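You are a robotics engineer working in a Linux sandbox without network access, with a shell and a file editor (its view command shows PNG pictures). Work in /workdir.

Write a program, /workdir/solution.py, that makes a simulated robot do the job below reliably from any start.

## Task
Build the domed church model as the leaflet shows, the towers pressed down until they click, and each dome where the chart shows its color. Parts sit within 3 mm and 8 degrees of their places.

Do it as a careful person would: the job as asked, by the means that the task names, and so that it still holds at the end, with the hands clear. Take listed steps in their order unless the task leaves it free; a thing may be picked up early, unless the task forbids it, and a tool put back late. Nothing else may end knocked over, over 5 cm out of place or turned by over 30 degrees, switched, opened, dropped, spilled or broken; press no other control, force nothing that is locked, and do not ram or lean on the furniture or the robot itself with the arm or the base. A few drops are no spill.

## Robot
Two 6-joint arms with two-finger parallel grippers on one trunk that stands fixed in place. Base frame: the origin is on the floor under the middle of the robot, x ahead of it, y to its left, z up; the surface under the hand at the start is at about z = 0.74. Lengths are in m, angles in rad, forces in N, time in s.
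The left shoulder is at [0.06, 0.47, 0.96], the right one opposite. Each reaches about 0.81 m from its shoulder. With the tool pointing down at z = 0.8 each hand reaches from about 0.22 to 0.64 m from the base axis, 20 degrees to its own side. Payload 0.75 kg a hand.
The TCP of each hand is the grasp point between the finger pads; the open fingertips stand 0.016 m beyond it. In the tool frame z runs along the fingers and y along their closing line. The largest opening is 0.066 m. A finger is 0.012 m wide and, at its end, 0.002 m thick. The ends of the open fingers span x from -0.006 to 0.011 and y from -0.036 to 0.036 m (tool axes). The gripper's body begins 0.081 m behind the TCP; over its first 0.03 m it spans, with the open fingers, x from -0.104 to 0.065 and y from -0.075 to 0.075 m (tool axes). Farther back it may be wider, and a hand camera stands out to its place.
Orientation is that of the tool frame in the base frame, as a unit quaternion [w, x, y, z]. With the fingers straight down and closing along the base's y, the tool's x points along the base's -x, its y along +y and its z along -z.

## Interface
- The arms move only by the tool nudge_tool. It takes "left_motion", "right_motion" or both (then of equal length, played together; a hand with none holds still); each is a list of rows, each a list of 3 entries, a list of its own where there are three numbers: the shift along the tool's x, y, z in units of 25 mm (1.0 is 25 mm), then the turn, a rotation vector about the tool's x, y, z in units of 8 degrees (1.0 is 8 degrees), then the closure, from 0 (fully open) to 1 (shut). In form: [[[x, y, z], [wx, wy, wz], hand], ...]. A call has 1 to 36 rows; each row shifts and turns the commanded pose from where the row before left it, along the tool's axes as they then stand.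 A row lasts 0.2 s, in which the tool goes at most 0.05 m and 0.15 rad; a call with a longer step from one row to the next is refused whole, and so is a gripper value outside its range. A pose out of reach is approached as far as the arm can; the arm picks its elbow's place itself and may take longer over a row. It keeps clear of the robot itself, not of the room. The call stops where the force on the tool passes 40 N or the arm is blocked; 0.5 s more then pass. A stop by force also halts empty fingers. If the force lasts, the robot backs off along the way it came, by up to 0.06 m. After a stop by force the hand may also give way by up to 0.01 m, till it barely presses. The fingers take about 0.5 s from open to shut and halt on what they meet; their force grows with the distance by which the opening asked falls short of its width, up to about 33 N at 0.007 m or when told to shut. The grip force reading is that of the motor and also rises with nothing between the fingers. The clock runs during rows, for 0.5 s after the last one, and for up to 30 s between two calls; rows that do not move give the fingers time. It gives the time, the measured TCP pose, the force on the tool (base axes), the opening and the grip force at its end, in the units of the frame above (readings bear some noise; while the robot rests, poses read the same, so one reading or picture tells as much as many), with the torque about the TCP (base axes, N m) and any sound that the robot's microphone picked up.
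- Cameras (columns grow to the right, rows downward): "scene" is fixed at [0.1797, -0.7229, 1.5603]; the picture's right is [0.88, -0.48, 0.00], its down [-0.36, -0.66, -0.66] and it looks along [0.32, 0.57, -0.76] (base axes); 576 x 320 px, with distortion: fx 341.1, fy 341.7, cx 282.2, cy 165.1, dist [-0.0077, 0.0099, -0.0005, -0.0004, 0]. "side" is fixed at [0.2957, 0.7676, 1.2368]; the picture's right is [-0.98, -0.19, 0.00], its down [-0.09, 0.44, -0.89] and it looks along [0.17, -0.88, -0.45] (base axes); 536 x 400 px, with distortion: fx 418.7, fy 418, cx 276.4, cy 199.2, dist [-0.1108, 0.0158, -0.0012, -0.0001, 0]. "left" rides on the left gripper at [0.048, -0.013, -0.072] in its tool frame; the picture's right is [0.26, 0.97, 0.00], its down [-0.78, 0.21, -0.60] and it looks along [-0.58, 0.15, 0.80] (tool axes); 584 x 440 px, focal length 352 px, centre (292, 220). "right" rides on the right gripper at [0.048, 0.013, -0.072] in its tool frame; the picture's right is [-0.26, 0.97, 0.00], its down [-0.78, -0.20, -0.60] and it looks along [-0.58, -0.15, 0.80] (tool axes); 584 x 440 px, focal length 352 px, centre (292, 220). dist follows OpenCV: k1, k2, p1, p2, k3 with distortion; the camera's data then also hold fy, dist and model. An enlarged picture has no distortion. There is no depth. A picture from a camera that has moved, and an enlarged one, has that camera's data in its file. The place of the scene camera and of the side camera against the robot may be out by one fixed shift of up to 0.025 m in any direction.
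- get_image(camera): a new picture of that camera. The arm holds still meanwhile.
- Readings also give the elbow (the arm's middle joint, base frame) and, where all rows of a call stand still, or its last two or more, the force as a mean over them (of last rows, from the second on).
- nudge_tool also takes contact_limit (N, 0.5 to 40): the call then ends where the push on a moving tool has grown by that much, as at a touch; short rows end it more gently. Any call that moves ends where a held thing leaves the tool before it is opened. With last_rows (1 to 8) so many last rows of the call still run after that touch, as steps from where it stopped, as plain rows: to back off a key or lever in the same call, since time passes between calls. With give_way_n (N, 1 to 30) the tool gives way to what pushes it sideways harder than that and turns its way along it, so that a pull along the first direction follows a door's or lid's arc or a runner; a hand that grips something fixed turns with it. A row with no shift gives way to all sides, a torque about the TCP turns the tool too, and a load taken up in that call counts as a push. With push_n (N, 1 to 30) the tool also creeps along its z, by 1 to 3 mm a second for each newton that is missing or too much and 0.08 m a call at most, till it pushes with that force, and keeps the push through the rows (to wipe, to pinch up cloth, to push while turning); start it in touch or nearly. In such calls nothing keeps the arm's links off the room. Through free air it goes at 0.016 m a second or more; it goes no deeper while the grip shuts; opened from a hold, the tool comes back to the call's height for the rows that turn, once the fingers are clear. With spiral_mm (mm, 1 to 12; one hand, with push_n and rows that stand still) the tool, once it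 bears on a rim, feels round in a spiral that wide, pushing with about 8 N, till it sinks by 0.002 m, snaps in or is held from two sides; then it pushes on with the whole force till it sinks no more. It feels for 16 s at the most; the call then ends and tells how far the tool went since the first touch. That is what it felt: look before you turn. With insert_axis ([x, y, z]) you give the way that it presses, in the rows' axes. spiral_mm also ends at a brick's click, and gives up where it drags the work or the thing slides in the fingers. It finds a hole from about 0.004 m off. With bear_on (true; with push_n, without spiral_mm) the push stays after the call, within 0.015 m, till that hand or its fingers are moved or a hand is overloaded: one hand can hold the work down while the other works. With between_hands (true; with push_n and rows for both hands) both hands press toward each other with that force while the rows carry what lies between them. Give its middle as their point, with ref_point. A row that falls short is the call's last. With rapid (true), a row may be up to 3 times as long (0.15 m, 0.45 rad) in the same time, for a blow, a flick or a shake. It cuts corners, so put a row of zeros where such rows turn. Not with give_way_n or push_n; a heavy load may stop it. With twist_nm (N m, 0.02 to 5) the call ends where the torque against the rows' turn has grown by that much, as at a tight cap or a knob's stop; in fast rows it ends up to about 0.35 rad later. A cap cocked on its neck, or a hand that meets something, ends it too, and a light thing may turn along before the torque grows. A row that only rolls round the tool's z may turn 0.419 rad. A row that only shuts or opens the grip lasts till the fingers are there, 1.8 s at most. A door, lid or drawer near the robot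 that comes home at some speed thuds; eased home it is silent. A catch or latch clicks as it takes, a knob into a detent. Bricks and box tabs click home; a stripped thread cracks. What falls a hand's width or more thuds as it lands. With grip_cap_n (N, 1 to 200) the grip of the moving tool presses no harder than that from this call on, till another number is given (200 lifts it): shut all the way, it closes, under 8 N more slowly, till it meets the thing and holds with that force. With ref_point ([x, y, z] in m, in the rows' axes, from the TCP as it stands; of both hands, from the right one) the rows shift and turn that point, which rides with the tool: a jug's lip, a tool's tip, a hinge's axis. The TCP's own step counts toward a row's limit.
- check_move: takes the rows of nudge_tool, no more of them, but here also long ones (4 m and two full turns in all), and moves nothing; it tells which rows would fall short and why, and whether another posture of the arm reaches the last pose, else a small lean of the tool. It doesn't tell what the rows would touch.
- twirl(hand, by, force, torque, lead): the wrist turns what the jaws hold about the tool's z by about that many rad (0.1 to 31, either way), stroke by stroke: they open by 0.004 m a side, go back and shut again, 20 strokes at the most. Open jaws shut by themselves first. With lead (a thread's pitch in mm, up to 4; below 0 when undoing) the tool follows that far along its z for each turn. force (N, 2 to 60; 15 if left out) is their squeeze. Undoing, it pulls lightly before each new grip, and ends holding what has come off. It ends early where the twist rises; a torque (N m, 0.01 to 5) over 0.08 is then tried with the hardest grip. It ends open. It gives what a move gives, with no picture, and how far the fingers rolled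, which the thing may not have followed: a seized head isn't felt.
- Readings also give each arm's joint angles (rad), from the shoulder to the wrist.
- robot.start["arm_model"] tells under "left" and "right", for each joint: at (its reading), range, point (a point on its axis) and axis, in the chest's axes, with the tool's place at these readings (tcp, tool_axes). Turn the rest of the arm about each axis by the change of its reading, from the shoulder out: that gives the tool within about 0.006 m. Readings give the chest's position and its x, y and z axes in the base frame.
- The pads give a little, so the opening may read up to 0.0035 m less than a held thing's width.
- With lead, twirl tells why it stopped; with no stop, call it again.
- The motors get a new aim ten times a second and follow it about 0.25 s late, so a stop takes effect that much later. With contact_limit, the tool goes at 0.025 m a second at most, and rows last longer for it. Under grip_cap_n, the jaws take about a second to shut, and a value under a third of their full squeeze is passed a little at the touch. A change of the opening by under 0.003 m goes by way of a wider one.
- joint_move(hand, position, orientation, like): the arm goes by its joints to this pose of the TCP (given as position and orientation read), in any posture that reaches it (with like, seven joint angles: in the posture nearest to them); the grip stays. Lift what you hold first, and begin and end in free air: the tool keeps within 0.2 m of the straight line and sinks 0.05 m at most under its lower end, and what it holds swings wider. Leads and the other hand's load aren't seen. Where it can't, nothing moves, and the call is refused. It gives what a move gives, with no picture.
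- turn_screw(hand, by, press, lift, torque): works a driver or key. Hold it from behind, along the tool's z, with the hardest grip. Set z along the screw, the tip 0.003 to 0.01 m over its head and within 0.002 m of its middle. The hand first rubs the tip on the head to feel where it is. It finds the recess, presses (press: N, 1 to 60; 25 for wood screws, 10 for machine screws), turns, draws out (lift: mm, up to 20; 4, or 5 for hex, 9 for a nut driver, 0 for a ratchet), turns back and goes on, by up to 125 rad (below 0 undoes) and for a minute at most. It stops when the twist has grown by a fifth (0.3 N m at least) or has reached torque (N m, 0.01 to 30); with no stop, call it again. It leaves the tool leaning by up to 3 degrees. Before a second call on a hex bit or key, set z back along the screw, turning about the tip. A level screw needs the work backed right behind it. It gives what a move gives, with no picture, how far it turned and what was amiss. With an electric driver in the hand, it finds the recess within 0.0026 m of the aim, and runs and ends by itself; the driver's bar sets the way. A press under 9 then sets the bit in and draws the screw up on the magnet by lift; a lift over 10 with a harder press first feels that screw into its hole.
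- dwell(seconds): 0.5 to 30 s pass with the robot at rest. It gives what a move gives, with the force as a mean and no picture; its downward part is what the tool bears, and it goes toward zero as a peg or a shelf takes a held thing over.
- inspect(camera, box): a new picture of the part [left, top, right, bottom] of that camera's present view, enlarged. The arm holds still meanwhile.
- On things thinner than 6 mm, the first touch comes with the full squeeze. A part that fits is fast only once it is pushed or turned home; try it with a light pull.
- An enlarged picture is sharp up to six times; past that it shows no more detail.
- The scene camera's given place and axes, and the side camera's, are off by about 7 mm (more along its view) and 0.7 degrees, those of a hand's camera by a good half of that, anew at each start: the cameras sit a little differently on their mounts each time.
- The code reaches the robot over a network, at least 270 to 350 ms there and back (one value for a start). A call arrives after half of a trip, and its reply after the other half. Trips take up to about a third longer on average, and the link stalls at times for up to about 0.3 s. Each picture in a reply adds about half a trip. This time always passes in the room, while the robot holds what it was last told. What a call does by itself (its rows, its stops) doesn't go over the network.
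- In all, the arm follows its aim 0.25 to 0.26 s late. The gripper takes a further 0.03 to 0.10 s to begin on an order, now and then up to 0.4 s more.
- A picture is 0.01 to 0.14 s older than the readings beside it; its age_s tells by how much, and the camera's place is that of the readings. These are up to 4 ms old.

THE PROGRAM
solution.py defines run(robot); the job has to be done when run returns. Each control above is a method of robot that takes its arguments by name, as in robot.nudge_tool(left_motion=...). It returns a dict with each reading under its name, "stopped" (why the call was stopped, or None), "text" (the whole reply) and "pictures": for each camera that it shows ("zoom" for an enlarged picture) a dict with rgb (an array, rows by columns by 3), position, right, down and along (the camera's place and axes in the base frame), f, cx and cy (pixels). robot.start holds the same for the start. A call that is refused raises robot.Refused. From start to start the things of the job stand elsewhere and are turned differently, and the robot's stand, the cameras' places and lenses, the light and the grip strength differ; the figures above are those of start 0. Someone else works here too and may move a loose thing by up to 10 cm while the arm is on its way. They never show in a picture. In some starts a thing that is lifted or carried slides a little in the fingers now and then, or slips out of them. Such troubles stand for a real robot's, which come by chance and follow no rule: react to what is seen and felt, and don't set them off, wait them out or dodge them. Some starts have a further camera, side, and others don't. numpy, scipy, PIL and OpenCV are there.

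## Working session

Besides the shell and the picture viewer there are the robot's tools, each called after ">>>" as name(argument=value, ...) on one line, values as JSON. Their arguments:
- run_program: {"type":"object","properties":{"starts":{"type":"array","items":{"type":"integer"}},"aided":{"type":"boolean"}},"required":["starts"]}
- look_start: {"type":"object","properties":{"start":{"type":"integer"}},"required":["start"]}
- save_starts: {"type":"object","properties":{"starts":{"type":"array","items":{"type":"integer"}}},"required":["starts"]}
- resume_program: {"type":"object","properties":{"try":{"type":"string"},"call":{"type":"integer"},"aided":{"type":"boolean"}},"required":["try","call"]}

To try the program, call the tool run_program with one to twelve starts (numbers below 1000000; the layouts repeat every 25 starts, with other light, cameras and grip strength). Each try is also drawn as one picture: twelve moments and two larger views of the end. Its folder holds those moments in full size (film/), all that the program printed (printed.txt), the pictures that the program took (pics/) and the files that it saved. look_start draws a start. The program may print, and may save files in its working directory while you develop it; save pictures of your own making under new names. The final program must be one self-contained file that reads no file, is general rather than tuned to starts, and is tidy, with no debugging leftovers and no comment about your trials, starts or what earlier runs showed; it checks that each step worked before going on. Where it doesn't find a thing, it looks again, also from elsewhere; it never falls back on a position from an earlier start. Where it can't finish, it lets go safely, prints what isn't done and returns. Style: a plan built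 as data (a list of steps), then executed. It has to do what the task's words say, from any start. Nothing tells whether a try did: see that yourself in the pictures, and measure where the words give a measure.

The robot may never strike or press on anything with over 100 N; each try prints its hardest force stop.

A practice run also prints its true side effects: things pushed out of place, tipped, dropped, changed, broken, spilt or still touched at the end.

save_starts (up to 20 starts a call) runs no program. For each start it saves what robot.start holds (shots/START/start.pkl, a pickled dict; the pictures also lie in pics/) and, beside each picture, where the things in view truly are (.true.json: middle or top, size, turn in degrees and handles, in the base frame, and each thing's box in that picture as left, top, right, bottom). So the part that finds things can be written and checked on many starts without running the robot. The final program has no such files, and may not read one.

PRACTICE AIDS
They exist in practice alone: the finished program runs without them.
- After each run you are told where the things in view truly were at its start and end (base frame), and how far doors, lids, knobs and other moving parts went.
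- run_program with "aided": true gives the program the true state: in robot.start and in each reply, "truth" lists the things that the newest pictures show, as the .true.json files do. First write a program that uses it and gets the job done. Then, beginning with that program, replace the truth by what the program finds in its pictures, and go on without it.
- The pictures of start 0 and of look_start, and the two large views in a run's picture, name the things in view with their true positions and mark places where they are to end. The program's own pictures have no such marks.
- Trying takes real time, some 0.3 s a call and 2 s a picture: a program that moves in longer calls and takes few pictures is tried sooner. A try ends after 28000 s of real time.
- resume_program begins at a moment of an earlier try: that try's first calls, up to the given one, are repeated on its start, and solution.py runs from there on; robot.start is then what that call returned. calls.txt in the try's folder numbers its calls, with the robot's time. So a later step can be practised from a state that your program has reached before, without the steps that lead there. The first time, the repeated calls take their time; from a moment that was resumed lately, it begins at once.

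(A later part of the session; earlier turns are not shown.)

```bash
cd /workdir; cat src/50_arm.py src/60_survey.py
```

```text
# ---------------------------------------------------------------------------
# Moving an arm and looking through its camera
# ---------------------------------------------------------------------------

FULL_OPENING = 0.066
SLACK = np.array([2.0, 14.0, 7.0, 4.0, 5.0, 3.0]) * 0.001  # half of each joint's dead band (rad)
STIFFNESS = np.array([70.0, 480.0, 240.0, 90.0, 90.0, 90.0])  # N m / rad


class Trouble(Exception):
    """A step has not gone as planned."""


def pointing(heading, lean):
    """The fingers down, then leaning towards the heading; the camera is on the near side."""
    return rot(UP * heading) @ rot([0, -lean, 0]) @ FINGERS_DOWN


def azimuth(hand, point):
    return np.arctan2(*(point - SHOULDER[hand])[1::-1])


def eased(joints, step):
    """Points along a chain of joint vectors, at most `step` apart, slow at both ends."""
    joints = np.array(joints)
    gaps = np.abs(np.diff(joints, axis=0)) * (1, 1, 0.7, 0.4, 0.5, 0.3)
    along = np.r_[0, np.cumsum(np.linalg.norm(gaps, axis=1))]
    count = int(1.5 * along[-1] / step) + 1
    share = np.arange(1, count + 1) / count
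    return np.array([np.interp(along[-1] * share ** 2 * (3 - 2 * share), along, angles)
                     for angles in joints.T]).T


def table_colour(rgb, lens, frame, expected, widths):
    """The commonest colour near the expected one, where the table should be."""
    pixels = np.stack(np.meshgrid(*(np.arange(0, size, 4) for size in lens.size)), -1)
    rays = lens.rays(pixels) @ frame[:3, :3].T
    spots = frame[:3, 3] + rays * (TABLE_Z - frame[2, 3]) / np.minimum(rays[..., 2:], -1e-3)
    colours = rgb[::4, ::4][(np.abs(spots[..., :2] - (0.48, -0.05)) < (0.2, 0.6)).all(-1)] + 1.0
    colours = colours[colours[:, 1] > 0.55 * expected[1]]
    tints, tint = np.log(colours[:, ::2] / colours[:, 1:2]), np.log(expected[::2] / expected[1])
    for width in widths:
        alike = np.abs(tints - tint).max(1) < width
        if alike.sum() < 300:
            return expected
        tint = np.median(tints[alike], 0)
    return np.median(colours[alike], 0)


def lens_of(picture):
    height, width = picture["rgb"].shape[:2]
    return Lens(picture["f"], picture["cx"] - 0.5, picture["cy"] - 0.5, width, height)


class Arm:
    """One arm. Poses are those of the jaws in the room, as far as the calibration knows."""

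    def __init__(self, robot, hand, calibration):
        self.robot, self.hand, self.calibration = robot, hand, calibration
        self.reply, self.closure, self.heard = robot.start, 0.0, []
        picture = robot.start["pictures"][hand]
        self.white = table_colour(picture["rgb"], lens_of(picture), read_camera(picture),
                                  TABLE_RGB, (0.12, 0.07, 0.04, 0.03))
        self.take_aim_from_reading()

    def take_aim_from_reading(self):
        self.aim = read_tool(self.reply, self.hand)
        self.lead = np.array([0, 0.7, 0, 0, 0, 0]) * SLACK

    def joints(self):
        return joints_for(self.hand, read_tool(self.reply, self.hand))

    def tool(self):
        return self.calibration.true_tool(self.hand, self.joints())

    def opening(self):
        return self.reply[self.hand + "_width"]

    def joints_for(self, tool):
        joints = self.calibration.joints_for(self.hand, self.calibration.within_reach(self.hand, tool))
        if leeway(joints) < -0.06:
            raise Trouble("a pose is out of the arm's reach")
        return joints

    def rows_to(self, aim):
        """Rows that move the aim there, in the robot's own steps of 0.1 mm and 0.01 degrees."""
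        twist = twist_between(self.aim, aim)
        count = int(max(np.linalg.norm(twist[:3]) / 0.047, np.linalg.norm(twist[3:]) / 0.145)) + 1
        for left in range(count, 0, -1):
            shift, turn = twist_between(self.aim, aim).reshape(2, 3) @ self.aim[:3, :3] / left
            shift, turn = shift.round(4), (turn / DEG).round(2)
            yield [(shift / 0.025).tolist(), (turn / 8).tolist(), self.closure]
            self.aim = self.aim @ pose(shift, rot(turn * DEG))

    def play(self, rows, rest, **options):
        rows = rows + [[[0, 0, 0], [0, 0, 0], self.closure]] * rest
        for first in range(0, len(rows), 36):
            self.reply = self.robot.nudge_tool(**{self.hand + "_motion": rows[first:first + 36]}, **options)
            self.heard += re.findall("[a-z]+", str(self.reply.get("heard", "")))
            if self.reply["stopped"]:
                self.take_aim_from_reading()
                raise Trouble(self.reply["stopped"])

    def turn_joints(self, steps, rest=1):
        """Turns the joints by these steps, leading each by its dead band."""
        rows, aim = [], joints_for(self.hand, self.aim)
        for step in steps:
            lead = np.clip(self.lead + 4 * step, -SLACK, SLACK)
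            aim = np.clip(aim + step + lead - self.lead, JOINT_LOW - 0.06, JOINT_HIGH + 0.03)
            self.lead = lead
            rows += self.rows_to(forward(self.hand, aim)[0])
        self.play(rows, rest)

    def follow(self, path, step=0.07):
        """Goes through a chain of joint vectors."""
        here = self.joints()
        self.turn_joints(np.diff([here, *eased([here, *path], step)], axis=0), rest=2)

    def slide(self, target, step=0.02):
        """Goes straight to the pose."""
        here = self.tool()
        twist = twist_between(here, target)
        count = int(np.linalg.norm(twist[:3]) / 0.01) + 1
        self.follow([self.joints_for(nudged(here, twist * (k + 1) / count)) for k in range(count)], step)

    def descend(self, point, goal, beyond):
        """Steers a point of the tool down to the goal, and `beyond` it unless the hand bears on something.

        The joints stick and slip, so it goes in small steps, each with a small correction.
        """
        axes, friction = rot(UP * azimuth(self.hand, goal)), 1.0
        careful = 2.4 * np.linalg.norm((goal - SHOULDER[self.hand])[:2]) ** 2 / STIFFNESS[1]
        for _ in range(60):
            out, across, height = (carry(self.tool(), point) - goal) @ axes
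            push = self.reply[self.hand + "_ft_force"][2]
            if height > 3 * MM:
                friction = np.clip(push, friction, 6)
            if height < -beyond or push > friction + 3.5:
                return
            step = np.array([0.3 * out, 0.7 * across * (abs(across) > 0.35 * MM), 2 * MM])
            if height < 3 * MM:
                step[2] = min(step[2], careful)
            if height < -MM:
                step[:2] = 0
            elif np.hypot(out, across) > 0.9 * MM + abs(height) / 4:
                step[2] /= 3
            self.play(list(self.rows_to(within_length(self.hand, shifted(self.aim, -axes @ step)))), 1)

    def trail(self):
        """How far the aims lie from the readings, and the lead, with the joints at ease."""
        return joints_for(self.hand, self.aim) - self.joints() - 0.4 * self.lead, 0.6 * self.lead

    def press(self, force):
        """Bears down on what the hand touches with so many newtons more."""
        self.turn_joints([-force * self.calibration.jacobian(self.hand, self.joints())[2] / STIFFNESS / 3] * 3, 2)

    def relax(self, trail):
        """Takes the load off again: the aims trail as they did in free air."""
        aim, (gap, self.lead) = joints_for(self.hand, self.aim), trail
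        path = np.linspace(aim, self.joints() + gap, 4)[1:]
        self.play([row for joints in path for row in self.rows_to(forward(self.hand, joints)[0])], 1)

    def clicked(self):
        """Whether a part has been heard to snap home, and not to pop out again."""
        return [sound for sound in self.heard if sound in ("snap", "pop")][-1:] == ["snap"]

    def set_opening(self, opening, rest=4):
        self.closure = float(np.clip(1 - opening / FULL_OPENING, 0, 1))
        self.play([], rest)

    def view_of(self, picture):
        mount, lens = self.calibration.mount[self.hand], lens_of(picture)
        white = table_colour(picture["rgb"], lens, self.tool() @ mount, self.white, (0.03,))
        fingers = finger_solids(self.opening()), inverse(mount)
        view = View((picture["rgb"] / white).astype(np.float32), lens, self.tool() @ mount, [fingers])
        view.hand, view.joints, view.bare = self.hand, self.joints(), bare_table(view)
        return view

    def look(self):
        return self.view_of(self.robot.get_image(camera=self.hand)["pictures"][self.hand])


# ---------------------------------------------------------------------------
# Finding the base, and calibrating the arms on it
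# ---------------------------------------------------------------------------

CELL = 0.004
MAP_XS, MAP_YS = np.arange(0.1, 1.0, CELL), np.arange(-0.85, 0.75, CELL)
ALONE = np.eye(4)


def map_points(z):
    x, y = np.meshgrid(MAP_XS, MAP_YS, indexing="ij")
    return np.stack([x, y, np.full_like(x, z)], -1)


def fit_in_room(view, group, frame, covariance, others=(), **options):
    """View.fit for a pose, its covariance and the other things given in the room's axes."""
    camera = inverse(view.frame)
    axes = turned_axes(camera[:3, :3])
    return view.fit(group, camera @ frame, axes @ covariance @ axes.T, view.in_axes(others), **options)


def find_jaws(views, covariance):
    """The fingers' pose in the camera's axes; they alone stay put from view to view."""
    steady = np.percentile([view.colour for view in views], 80, axis=0).astype(np.float32)
    solids, frame = views[0].foreground[0]
    covariance = lever(frame[:3, 3]) @ covariance @ lever(frame[:3, 3]).T
    return View(steady, views[0].lens, views[0].frame).fit(
        [(solids, ALONE)], frame, covariance, levels=(8, 8, 4, 2, 1, 1))


def find_deck(view):
    """How well, and where, the base's green deck shows in the view, up to quarter turns."""
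    colour, seen = view.sample(view.colour, map_points(TABLE_Z + DECK_TOP * MM)[25:190, 80:330])
    red, green, blue = np.moveaxis(colour, -1, 0)
    deck = (red < 0.74 * green) & (blue < 1.15 * green) & (blue > 0.75 * green)
    votes = np.float32(seen * (2 * deck - 1))
    offsets = np.stack(np.meshgrid(*[np.arange(-42, 43) * CELL] * 2, indexing="ij"), -1)
    best = 0, None
    for yaw in np.arange(0, 90, 5) * DEG:
        size = np.abs(offsets @ rot(UP * yaw)[:2, :2]).max(-1)
        inside, around = size < 0.094, (size > 0.1) & (size < 0.12)
        match = cv2.filter2D(votes, -1, (inside / inside.sum() - around / around.sum()) / 2,
                             borderType=cv2.BORDER_CONSTANT)
        i, j = np.unravel_index(match.argmax(), match.shape)
        if match[i, j] > best[0]:
            best = match[i, j], upright([MAP_XS[25 + i], MAP_YS[80 + j], TABLE_Z], yaw)
    return best


def base_under(deck, yaw):
    return upright(deck[:3, 3], yaw) @ pose(np.r_[-DECK_MIDDLE * MM, 0])


def bare_table(view):
    """1 where the picture shows the empty table, also in shadow."""
    red, green, blue = np.moveaxis(cv2.GaussianBlur(view.colour, (0, 0), 1.0) + 0.01, -1, 0)
    bare = (np.abs(red / green - 1) < 0.06) & (np.abs(blue / green - 0.985) < 0.065) & (green > 0.5)
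    return np.float32(cv2.morphologyEx(np.uint8(bare), cv2.MORPH_OPEN, np.ones((3, 3))))


def occupancy(views, heights):
    """The share of the views that see something other than the table through each cell."""
    shares = []
    for z in heights:
        points = map_points(TABLE_Z + z)
        samples = [view.sample(view.bare, points) for view in views]
        shares.append(sum((1 - bare) * seen for bare, seen in samples)
                      / (sum(seen * 1.0 for _, seen in samples) + 0.3))
    return np.float32(np.mean(shares, 0))


def over_base(base, points, margin):
    return (np.abs(carry(inverse(base), points)[..., :2]) < np.array([127.5, 116.5]) * MM + margin).all(-1)


def small_things(views, base):
    """The spots on the table at which something of a part's size stands."""
    filled = occupancy(views, (0.014, 0.022, 0.03))
    bulk = cv2.morphologyEx(filled, cv2.MORPH_OPEN, np.ones((15, 15)))
    bumps = cv2.GaussianBlur(filled - bulk, (0, 0), 2.2)
    points = map_points(TABLE_Z)
    peaks = ((bumps == cv2.dilate(bumps, np.ones((11, 11)))) & (bumps > 0.25)
             & (cv2.GaussianBlur(filled, (0, 0), 1) > 0.62)
             & ~over_base(base, points, 0.012) & (np.abs(points[..., 0] - 0.5) < 0.28))
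    return points[peaks]


def in_sight(view, spot, height):
    return view.sample(view.bare, spot + np.array([[[0, 0, 0], [0, 0, height]]]))[1].all()


def unlikeness(view, kind, frame, others=(), play=2):
    """How much of the kind's look the picture fails to show within `play` pixels of this pose.

    It is 0 for a perfect match, and about 1 where the picture shows only the other things.
    """
    part, others = view.in_axes([(kind.solids, frame)]), view.in_axes(others)
    factor = 2 if part[0][1][2, 3] > 0.2 else 4
    sketch = view.sketch(factor, part, others, 4 + play)
    if sketch is None:
        return 1.0
    lens, low, drawing = sketch
    seen = view.level(factor)[1][low[1]:low[1] + lens.size[1], low[0]:low[0] + lens.size[0]]
    drawn, inner = features(drawing.colour, 1.2), np.s_[play:-play, play:-play]
    empty = features(draw(lens, others, view.frame[2, :3]).colour, 1.2) if others else CHANNELS.sum(1)
    near = cv2.dilate(np.uint8(drawing.owner == 0), np.ones((5, 5))) * (drawing.owner <= len(others))
    mask = near[inner][..., None] * np.float32([0.6, 1, 1])
    misfit = cv2.matchTemplate(cv2.GaussianBlur(seen, (0, 0), 0.9), drawn[inner], cv2.TM_SQDIFF, mask=mask)
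    return (misfit.min() + 0.01) / ((((drawn - empty)[inner] * mask) ** 2).sum() + 0.01)


def table_limits(views, base):
    """The x of the table's near edge and, for each y of the map, the x at which an easel begins."""
    points, filled = map_points(TABLE_Z), occupancy(views, (0.002,)) > 0.55
    edge = MAP_XS[(filled[:, np.abs(MAP_YS) < 0.35].mean(1) > 0.5) & (MAP_XS < 0.3)].max(initial=0.22)
    filled = np.uint8(filled & ~over_base(base, points, 0.008))
    bulky = cv2.morphologyEx(filled, cv2.MORPH_OPEN, np.ones((16, 16))) > 0
    next_table = maximum_filter1d(filled[(MAP_XS > 0.33) & (MAP_XS < 0.6)].mean(0) > 0.85, 13)
    foot = np.where(bulky & ~next_table & (points[..., 0] > 0.6), points[..., 0], 1.0).min(0)
    return edge, maximum_filter1d(minimum_filter1d(foot, 27), 21)


def find_base(views):
    """Fits of the base, as (view, fit) pairs, in the views that show its deck."""
    decks = sorted(((*find_deck(view), view) for view in views), key=lambda deck: -deck[0])
    decks = [(deck, view) for match, deck, view in decks if match > 0.55]
    turns = []
    for quarter in range(4):
        fits = []
        for deck, view in decks:
            yaw = yaw_of(decks[0][0]) + quarter * np.pi / 2
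            guess = base_under(deck, yaw + wrap(yaw_of(deck) - yaw, np.pi / 2))
            fits.append((view, fit_in_room(view, [(BASE, ALONE)], guess, spread(15 * MM, 3 * DEG),
                                           levels=(4, 4, 2, 1))))
        turns.append(fits)
    best = max(turns, key=lambda fits: sum(fit.score for _, fit in fits))
    return [(view, fit) for view, fit in best if fit.score > 0.35]


def on_table(frame):
    return upright(np.r_[frame[:2, 3], TABLE_Z], yaw_of(frame))


def is_lying(frame):
    return tilt_of(frame) > 45 * DEG


def lying_at(kind, spot, heading):
    """The pose of a part on its side, with its bulk over the spot and its top towards the heading."""
    rotation = rot(UP * heading) @ rot([0, (90 - kind.slant) * DEG, 0])
    rise = kind.grip_width / 2 - rotation[2, 2] * kind.grip_height
    return pose(spot + (UP * rise - rotation[:, 2] * (1, 1, 0) * 0.45 * kind.height) * MM, rotation)


def fit_part(view, kind, frame, others=(), doubt=5 * MM):
    """Fits a part that stands or lies near this pose."""
    levels = (4, 2, 1) if (inverse(view.frame) @ frame)[2, 3] < 0.22 else (2, 2, 1)
    pivot, tilt = lever(-frame[:3, 2] * kind.grip_height * MM), (5 if is_lying(frame) else 0.6) * DEG
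    covariance = pivot @ spread([doubt, doubt, 2 * MM], [tilt, tilt, 10 * DEG]) @ pivot.T
    turns = (0, 15, -15) if kind.sided and not is_lying(frame) else (0,)
    return max((fit_in_room(view, [(kind.solids, ALONE)], frame @ upright(np.zeros(3), turn * DEG),
                            covariance, others, levels=levels) for turn in turns), key=lambda fit: fit.score)


def nearest_views(views, spot, count=5):
    views = [view for view in views if in_sight(view, spot, 0.06)]
    return sorted(views, key=lambda view: np.linalg.norm(view.frame[:3, 3] - spot))[:count]


def is_there(views, name, frame, others):
    """Whether the views show the part at this pose; so too if none of them could."""
    looks = [unlikeness(view, KINDS[name], frame, others) for view in nearest_views(views, frame[:3, 3])]
    return np.median(looks or 0) < 0.75


def likeliest_pose(views, name, spot, fallen):
    """The unlikeness and pose with which the part best explains the thing at the spot."""
    kind, views = KINDS[name], nearest_views(views, spot)

    def rated(frame, views, play):
        return np.median([unlikeness(view, kind, frame, play=play) for view in views] or 1), frame

    options = [rated(pose(spot), views, 4 if fallen else 2)]
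    if fallen:
        rough = [rated(lying_at(kind, spot, heading * DEG), views[:3], 4) for heading in range(0, 360, 20)]
        options += [rated(frame, views, 4) for _, frame in sorted(rough, key=lambda pair: pair[0])[:3]]
    return min(options, key=lambda pair: pair[0])


def find_parts(views, spots, names, fallen=False, clutter=()):
    """Gives each of the named parts the spot that looks most like it; also the spots left over."""
    looks = {name: [likeliest_pose(views, name, spot, fallen) for spot in spots] for name in set(names)}
    costs = np.full((len(names), len(spots) + len(names)), 0.5)
    for column, spot in enumerate(spots):
        known = any(np.linalg.norm(spot - other) < 0.02 for other in clutter)
        costs[:, column] = [looks[name][column][0] * (1 + known) for name in names]
    columns = linear_sum_assignment(np.log(costs))[1]
    return ([(name, looks[name][column][1]) for name, column in zip(names, columns) if column < len(spots)],
            [spot for column, spot in enumerate(spots) if column not in columns])


def measure_part(views, name, frame):
    """The pose of a part on the table that is near this one, and its (view, fit) pairs."""
    kind = KINDS[name]
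    fits = [(view, fit_part(view, kind, frame)) for view in nearest_views(views, frame[:3, 3])]
    fits = [(view, fit) for view, fit in fits if fit.score > 0.25]
    if not fits:
        return frame, []
    frames, weights = np.array([view.frame @ fit.frame for view, fit in fits]), [fit.score ** 2 for _, fit in fits]
    if is_lying(frame):
        middle = np.median([carry(frame, UP * 0.45 * kind.height * MM) for frame in frames], 0)
        return lying_at(kind, np.r_[middle[:2], TABLE_Z], np.arctan2(*(weights @ frames[:, :3, 2])[1::-1])), fits
    yaw = np.angle(weights @ np.exp(8j * np.array([yaw_of(frame) for frame in frames]))) / 8
    return on_table(upright(np.median(frames[:, :3, 3], 0), yaw)), fits
```

```bash
cd /workdir; cat src/65_scene.py src/70_moves.py
```

```text
# ---------------------------------------------------------------------------
# The plan, and what stands where
# ---------------------------------------------------------------------------

Step = namedtuple("Step", "kind site peg")  # the site in the base's axes, and its peg's height (mm)


def on_deck(kind, column, row, *below):
    """Columns run from left to right and rows from the steps to the back, as on the chart."""
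    x, y = DECK_MIDDLE + PEG_PITCH * np.array([column, row])
    return Step(kind, (x, y, DECK_TOP + sum(KINDS[name].seat for name in below)), 9 if below else 12)


# The leaflet's stages; the order within a stage is free.
PLAN = [
    [on_deck("short tower", column, row) for column, row in ((-1, -1), (1, -1), (-1, 1), (1, 1))],
    [on_deck("tall tower", column, row) for column, row in ((0, -1), (-1, 0), (1, 0), (0, 1))],
    [on_deck("central tower", 0, 0)],
    [on_deck("purple dome", -1, -1, "short tower"), on_deck("pink dome", 1, -1, "short tower"),
     on_deck("yellow dome", -1, 1, "short tower"), on_deck("teal dome", 1, 1, "short tower")],
    [on_deck("orange dome", 0, -1, "tall tower"), on_deck("green dome", -1, 0, "tall tower"),
     on_deck("blue dome", 1, 0, "tall tower"), on_deck("red dome", 0, 1, "tall tower")],
    [on_deck("tent spire", 0, 0, "central tower")],
    [Step("tree", (*TREE_SPOT, PLAZA_TOP), 12), on_deck("gold dome", 0, 0, "central tower", "tent spire")],
]
STEPS = [step for stage in PLAN for step in stage]

Part = namedtuple("Part", "kind frame")


def site_in_base(step):
    return upright(np.array(step.site) * MM, np.pi / 8)


class Scene(namedtuple("Scene", "base built loose clutter table_edge easel_foot")):
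    """The base's pose, the steps done, the loose parts, and what else is on the table."""

    def site(self, step):
        return self.base @ site_in_base(step)

    def model(self):
        return [(BASE, ALONE)] + [(KINDS[step.kind].solids, site_in_base(step)) for step in self.built]

    def things(self):
        return ([(solids, self.base @ place) for solids, place in self.model()]
                + [(KINDS[part.kind].solids, part.frame) for part in self.loose])

    def without(self, part):
        return self._replace(loose=tuple(other for other in self.loose if other is not part))

    def with_part(self, part):
        return self._replace(loose=self.loose + (part,))

    def with_steps(self, steps):
        return self._replace(built=self.built + tuple(steps))

    def without_step(self, step):
        return self._replace(built=tuple(other for other in self.built if other != step))

    def columns(self):
        """Upright cylinders (x, y, top, radius) that hold everything but the base and the easels."""
        columns = [(x, y, TABLE_Z + 0.055, 0.028) for x, y, _ in self.clutter]
        columns += [(*self.site(step)[:3, 3] + UP * step.peg * MM, 0.008)
                    for step in STEPS if step.peg == 12 and step not in self.built]
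        for name, frame in list(self.loose) + [(step.kind, self.site(step)) for step in self.built]:
            kind, tilt = KINDS[name], tilt_of(frame)
            shoulder = kind.seat or kind.height - 12
            levels = [(shoulder, kind.radius), (kind.height, 6)]
            if tilt > 10 * DEG:
                levels += [(shoulder * share, kind.radius) for share in (0, 0.33, 0.67)]
            columns += [(*carry(frame, UP * z * MM) + UP * radius * MM * np.sin(tilt), radius * MM)
                        for z, radius in levels]
        return np.array(columns)

    def distance(self, points):
        """How far points are from everything on the table (m)."""
        x, y, z = np.moveaxis(np.float32(points), -1, 0)
        foot = self.easel_foot[np.clip((y - MAP_YS[0]) / CELL, 0, len(MAP_YS) - 1).astype(int)]
        nearest = np.minimum(z - TABLE_Z, np.maximum(0.9 * (foot - x) + 0.38 * (z - TABLE_Z), z - 1.02))
        within = carry(inverse(self.base), points)
        for middle, half, top in ((0, (127.5, 116.5), PLAZA_TOP), (DECK_MIDDLE, 97, DECK_TOP),
                                  ((DECK_MIDDLE[0], -100), (26, 12), 31)):
            beside = (np.abs(within[..., :2] / MM - middle) - half).max(-1) * MM
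            nearest = np.minimum(nearest, np.maximum(beside, within[..., 2] - top * MM))
        for cx, cy, top, radius in self.columns():
            low = (z < top + 0.03) & (np.abs(x - cx) < 0.055)
            beside = np.hypot(x[low] - cx, y[low] - cy) - radius
            nearest[low] = np.minimum(nearest[low], np.maximum(beside, z[low] - top))
        return nearest


def base_in(views, scene):
    """The base's pose: near where it was if the views bear that out, else wherever its deck shows."""
    near = nearest_views(views, scene.base[:3, 3], 6)
    fits = [(view, fit_in_room(view, scene.model(), scene.base, spread(6 * MM, 2 * DEG))) for view in near]
    if np.median([fit.score for _, fit in fits]) < 0.35:
        fits = find_base(views)
    if not fits:
        raise Trouble("the base is not in sight")
    twists = [twist_between(scene.base, view.frame @ fit.frame) for view, fit in fits]
    return on_table(nudged(scene.base, np.median(twists, 0)))


def revised(scene, views, first):
    """The scene as the views show it now: what is gone is struck out, and looked for on the table."""
    if not first:
        scene = scene._replace(base=base_in(views, scene))
    for step in scene.built:
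        if not is_there(views, step.kind, scene.site(step), scene.without_step(step).things()):
            scene = scene.without_step(step)
    for part in scene.loose:
        if not is_there(views, *part, scene.without(part).things()):
            scene = scene.without(part)
    missing = Counter(step.kind for step in STEPS if step not in scene.built)
    missing -= Counter(part.kind for part in scene.loose)
    for view in views:
        view.hide([] if first else scene.things())
    spots = [spot for spot in small_things(views, scene.base)
             if all(np.linalg.norm(spot - part.frame[:3, 3]) > 0.025 for part in scene.loose)]
    found, others = find_parts(views, spots, list(missing.elements()), not first, scene.clutter)
    found = tuple(Part(name, measure_part(views, name, frame)[0]) for name, frame in found)
    return scene._replace(loose=scene.loose + found, clutter=[spot for spot in others if spot[0] > 0.3])


# ---------------------------------------------------------------------------
# Choosing grips and ways
# ---------------------------------------------------------------------------

LEANS = np.r_[-45, -40, -20:56:5, 80, 95] * DEG  # the steepest ones serve for parts that have fallen over
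FINGER_ROOM = 0.014  # how much wider than a part the fingers open
DETOUR = 1.0  # what it costs to set a part down and take it anew

Hold = namedtuple("Hold", "hand take put cost")  # take, put: the tool's pose in the part's axes


def lattice(xs, ys, zs):
    return list(itertools.product(*(np.linspace(low, high, int((high - low) / 19) + 2)
                                    for low, high in (xs, ys, zs))))


def hand_spheres(hand, opening):
    """Spheres (x, y, z, radius) in the tool's axes that outline the hand."""
    body = (lattice((-20, 18), (-75, 75), (-95, -77)) + lattice((-38, 25), (-33, 33), (-125, -107))
            + lattice((-120, -66), (-22, 22), (-113, -95))
            + lattice((41, 65), np.array([-12, 12]) - 15 * SIDE[hand], (-94, -70)))
    edges = [solid.corners[:4] * (1 - share) + solid.corners[4:] * share
             for solid in finger_solids(opening) for share in (0, 0.1, 0.2, 0.35, 0.5, 0.65, 0.8, 1, 1.1)]
    fingers = np.vstack([np.vstack([corners, corners[1::2].mean(0)]) for corners in edges])
    wrist = [(0, 0, z, 42) for z in (-160, -190, -220)]
    return np.vstack([np.c_[body, np.full(len(body), 4)], np.c_[fingers, np.zeros(len(fingers))], wrist]) * MM


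def part_spheres(kind, held):
    """Spheres in the tool's axes that outline a part held at this pose."""
    points = [np.vstack([ring(kind.radius * 0.8, z), UP * z]) for z in np.linspace(0, kind.height * 0.7, 3)]
    return np.c_[carry(held, np.vstack(points) * MM), np.full(27, 0.002)]


def clearance(scene, tools, joints, spheres):
    """For each tool pose, the least distance of the hand and the forearm from the scene."""
    points = spheres[:, :3] @ tools[:, :3, :3].swapaxes(1, 2) + tools[:, None, :3, 3]
    back = -arm_direction(joints[:, 0], joints[:, 1] + joints[:, 2])
    wrist = tools[:, :3, 3] - tools[:, :3, 2] * WRIST_TO_TCP
    forearm = wrist[:, None] + back[:, None] * np.arange(0.03, 0.25, 0.03)[:, None]
    radii = np.r_[spheres[:, 3], np.full(forearm.shape[1], 0.036)]
    return (scene.distance(np.concatenate([points, forearm], 1)) - radii).min(1)


def grip_opening(kind):
    return kind.grip_width * MM + FINGER_ROOM


def grip(kind, heading, lean):
    """The tool's pose in the part's axes."""
    rotation = pointing(heading, lean)
    pad = np.array([3, 0, 14 if kind.sided else 10]) * MM
    return pose(UP * kind.grip_height * MM - rotation @ pad, rotation)


@functools.cache
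def grips(name):
    kind = KINDS[name]
    headings = np.arange(0, 360, 45 if kind.sided else 15) * DEG
    return np.array([[grip(kind, heading, lean) for heading in headings] for lean in LEANS])


class Planner:
    def __init__(self, calibration):
        self.calibration = calibration
        self.failures = []  # (hand, tool pose) of grips that have not worked

    def effort(self, scene, hand, name, tools, fitting):
        """What it costs to have the open hand at each of these poses; fitting a part asks more."""
        above = tools + np.outer(np.r_[UP * (0.03 if fitting else 0.012), 0], [0, 0, 0, 1])
        lean = np.arccos(np.clip(-tools[:, 2, 2], -1, 1))
        joints = self.calibration.joints_for(hand, tools)
        room = np.minimum(leeway(joints), leeway(self.calibration.joints_for(hand, above)))
        cost = np.full(len(tools), np.inf)
        good = np.flatnonzero((room > 0) & (lean < 60 * DEG) & (np.abs(tools[:, 2, 1]) < 0.3))
        tools, joints, lean, room = tools[good], joints[good], lean[good], room[good]
        gap = clearance(scene, tools, joints, hand_spheres(hand, grip_opening(KINDS[name])))
        askew = wrap(np.arctan2(-tools[:, 0, 1], tools[:, 1, 1]) - joints[:, 0])
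        cost[good] = ((lean / ((32 if fitting else 60) * DEG)) ** 2 + 0.15 * askew ** 2
                      + 0.4 * np.exp(-room / 0.08) + 0.15 * (tools[:, 2, 0] < -0.01)
                      + (0.8 if fitting else 0.3) * np.exp((JOINT_LOW[2] - joints[:, 2]) / 0.15)
                      + np.where(gap > 0.002, 4 * np.exp(-gap / 0.004), np.inf)
                      + sum((np.abs(tools - tool).max((1, 2)) < 0.1) * (np.abs(tools - tool)[:, :3, 3].max(1) < 0.015)
                            for other, tool in self.failures if other == hand))
        return cost

    def options(self, scene, name, frame, fitting=False):
        """For each hand and lean, the best grip on a part at this pose, and its cost."""
        choices = grips(name)
        costs = np.array([self.effort(scene, hand, name, (frame @ choices).reshape(-1, 4, 4), fitting)
                          for hand in HANDS]).reshape(2, *choices.shape[:2])
        return choices[np.arange(len(LEANS)), costs.argmin(2)], costs.min(2)

    @staticmethod
    def join(taking, putting):
        """The best hold that serves both for taking a part and for putting it down."""
        total = taking[1] + putting[1]
        best = np.unravel_index(total.argmin(), total.shape)
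        return Hold(HANDS[best[0]], taking[0][best], putting[0][best], total[best])

    def free_spots(self, scene, count=10):
        """Open places on the table that both hands reach, well apart from each other."""
        spots = np.array([(x, y, TABLE_Z) for x in np.arange(scene.table_edge + 0.035, 0.56, 0.01)
                          for y in np.arange(-0.25, 0.251, 0.01)])
        level = scene.columns()
        room = (np.linalg.norm(spots[:, None, :2] - level[:, :2], axis=2) - level[:, 3]).min(1)
        far = np.max([np.linalg.norm(spots - SHOULDER[hand], axis=1) for hand in HANDS], 0)
        merit = np.minimum(room, 0.06) - 0.3 * np.maximum(far - 0.6, 0)
        merit[(room < 0.028) | over_base(scene.base, spots, 0.028)] = -np.inf
        merit[over_base(scene.base, spots, 0.05)] -= 0.01
        while count and merit.max() > -np.inf:
            spot = spots[merit.argmax()]
            merit[np.linalg.norm(spots - spot, axis=1) < 0.035] = -np.inf
            count -= 1
            yield spot

    def by_way_of_table(self, scene, part, putting, later):
        """The best way to set the part down elsewhere first: total cost, hold and pose."""
        taking = self.options(scene.without(part), *part)
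        best = np.inf, None, None
        for spot in self.free_spots(scene.without(part)):
            frame = upright(spot, np.pi / 8)
            there = self.options(scene.without(part), part.kind, frame)
            again = there if later is scene else self.options(later.without(part), part.kind, frame)
            hold = self.join(taking, there)
            best = min(best, (hold.cost + self.join(again, putting).cost, hold, frame), key=lambda way: way[0])
        return best

    def next_move(self, scene, todo):
        """The part to move next, the hold, and the step or the pose on the table that it goes to."""
        putting = {step: self.options(scene, step.kind, scene.site(step), True) for step in todo}

        def urgency(step):
            crowded = scene.with_steps(other for other in todo if other is not step)
            last = self.options(crowded, step.kind, scene.site(step), True)[1].min()
            return min(last, 50) - 0.9 * min(putting[step][1].min(), 50)

        step = max(todo, key=urgency)
        alike = [other for other in todo if other.kind == step.kind]
        parts = [part for part in scene.loose if part.kind == step.kind]
        if len(parts) < len(alike):
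            raise Trouble(f"no {step.kind} is in sight")
        taking = [self.options(scene.without(part), *part) for part in parts]
        costs = [[min(self.join(take, putting[other]).cost, take[1].min() + putting[other][1].min() + DETOUR, 50)
                  for take in taking] for other in alike]
        chosen = linear_sum_assignment(costs)[1][alike.index(step)]
        part, hold = parts[chosen], self.join(taking[chosen], putting[step])
        if hold.cost > taking[chosen][1].min() + putting[step][1].min() + DETOUR:
            cost, first_hold, frame = self.by_way_of_table(scene, part, putting[step], scene)
            if cost + DETOUR < hold.cost:
                return part, first_hold, frame
        if hold.cost == np.inf:
            raise Trouble(f"no grip gets the {step.kind} to its place")
        return part, hold, step

    def way_aside(self, scene, hand, load):
        """The hold and the pose with which the part in the hand can be set down."""
        frames = np.array([upright(spot, yaw * DEG) for spot in self.free_spots(scene) for yaw in range(0, 360, 15)])
        costs = self.effort(scene, hand, load.kind, frames.reshape(-1, 4, 4) @ inverse(load.frame), False)
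        if costs.min(initial=np.inf) == np.inf:
            raise Trouble(f"there is no room to set the {load.kind} down")
        return Hold(hand, None, inverse(load.frame), costs.min()), frames[costs.argmin()]

    def ascent(self, hand, tool, height, inward):
        """Joint vectors that lift the tool to this height and then draw it in."""
        rise = max(height - tool[2, 3], 0)
        lifted = [shifted(tool, UP * z) for z in np.linspace(0, rise, int(rise / 0.015) + 2)]
        tools = [self.calibration.within_reach(hand, frame) for frame in lifted]
        tools += [self.calibration.within_reach(hand, lifted[-1], pull) for pull in np.arange(inward, 0, -0.03)[::-1]]
        return self.calibration.joints_for(hand, np.array(tools))

    def route(self, scene, hand, start, goal, spheres):
        """The lowest clear way between two tool poses: up, across and down, as joint vectors."""
        def gaps(joints):
            tools = np.array([self.calibration.true_tool(hand, angles) for angles in joints])
            return clearance(scene, tools, joints, spheres)

        best = -np.inf, None
        lowest = min(start[2, 3], goal[2, 3])
        for height, inward in itertools.product(np.arange(lowest, max(lowest, 1.13) + 0.01, 0.025), (0, 0.06, 0.12)):
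            up, down = (self.ascent(hand, tool, height, inward) for tool in (start, goal))
            if leeway(np.vstack([up, down])).min() < -0.001:
                continue
            across = np.linspace(up[-1], down[-1], int(np.abs(up[-1] - down[-1]).max() / 0.04) + 2)
            margin = min(gaps(across).min() - 0.024,
                         *(gap.min() - min(gap[0] - 0.003, 0.015) for gap in (gaps(up), gaps(down))))
            if margin > best[0]:
                best = margin, (up[1:], across[-1:], down[-2::-1])
            if margin >= 0:
                break
        if best[0] < -0.012:
            raise Trouble("there is no clear way for the hand")
        return best[1]
```

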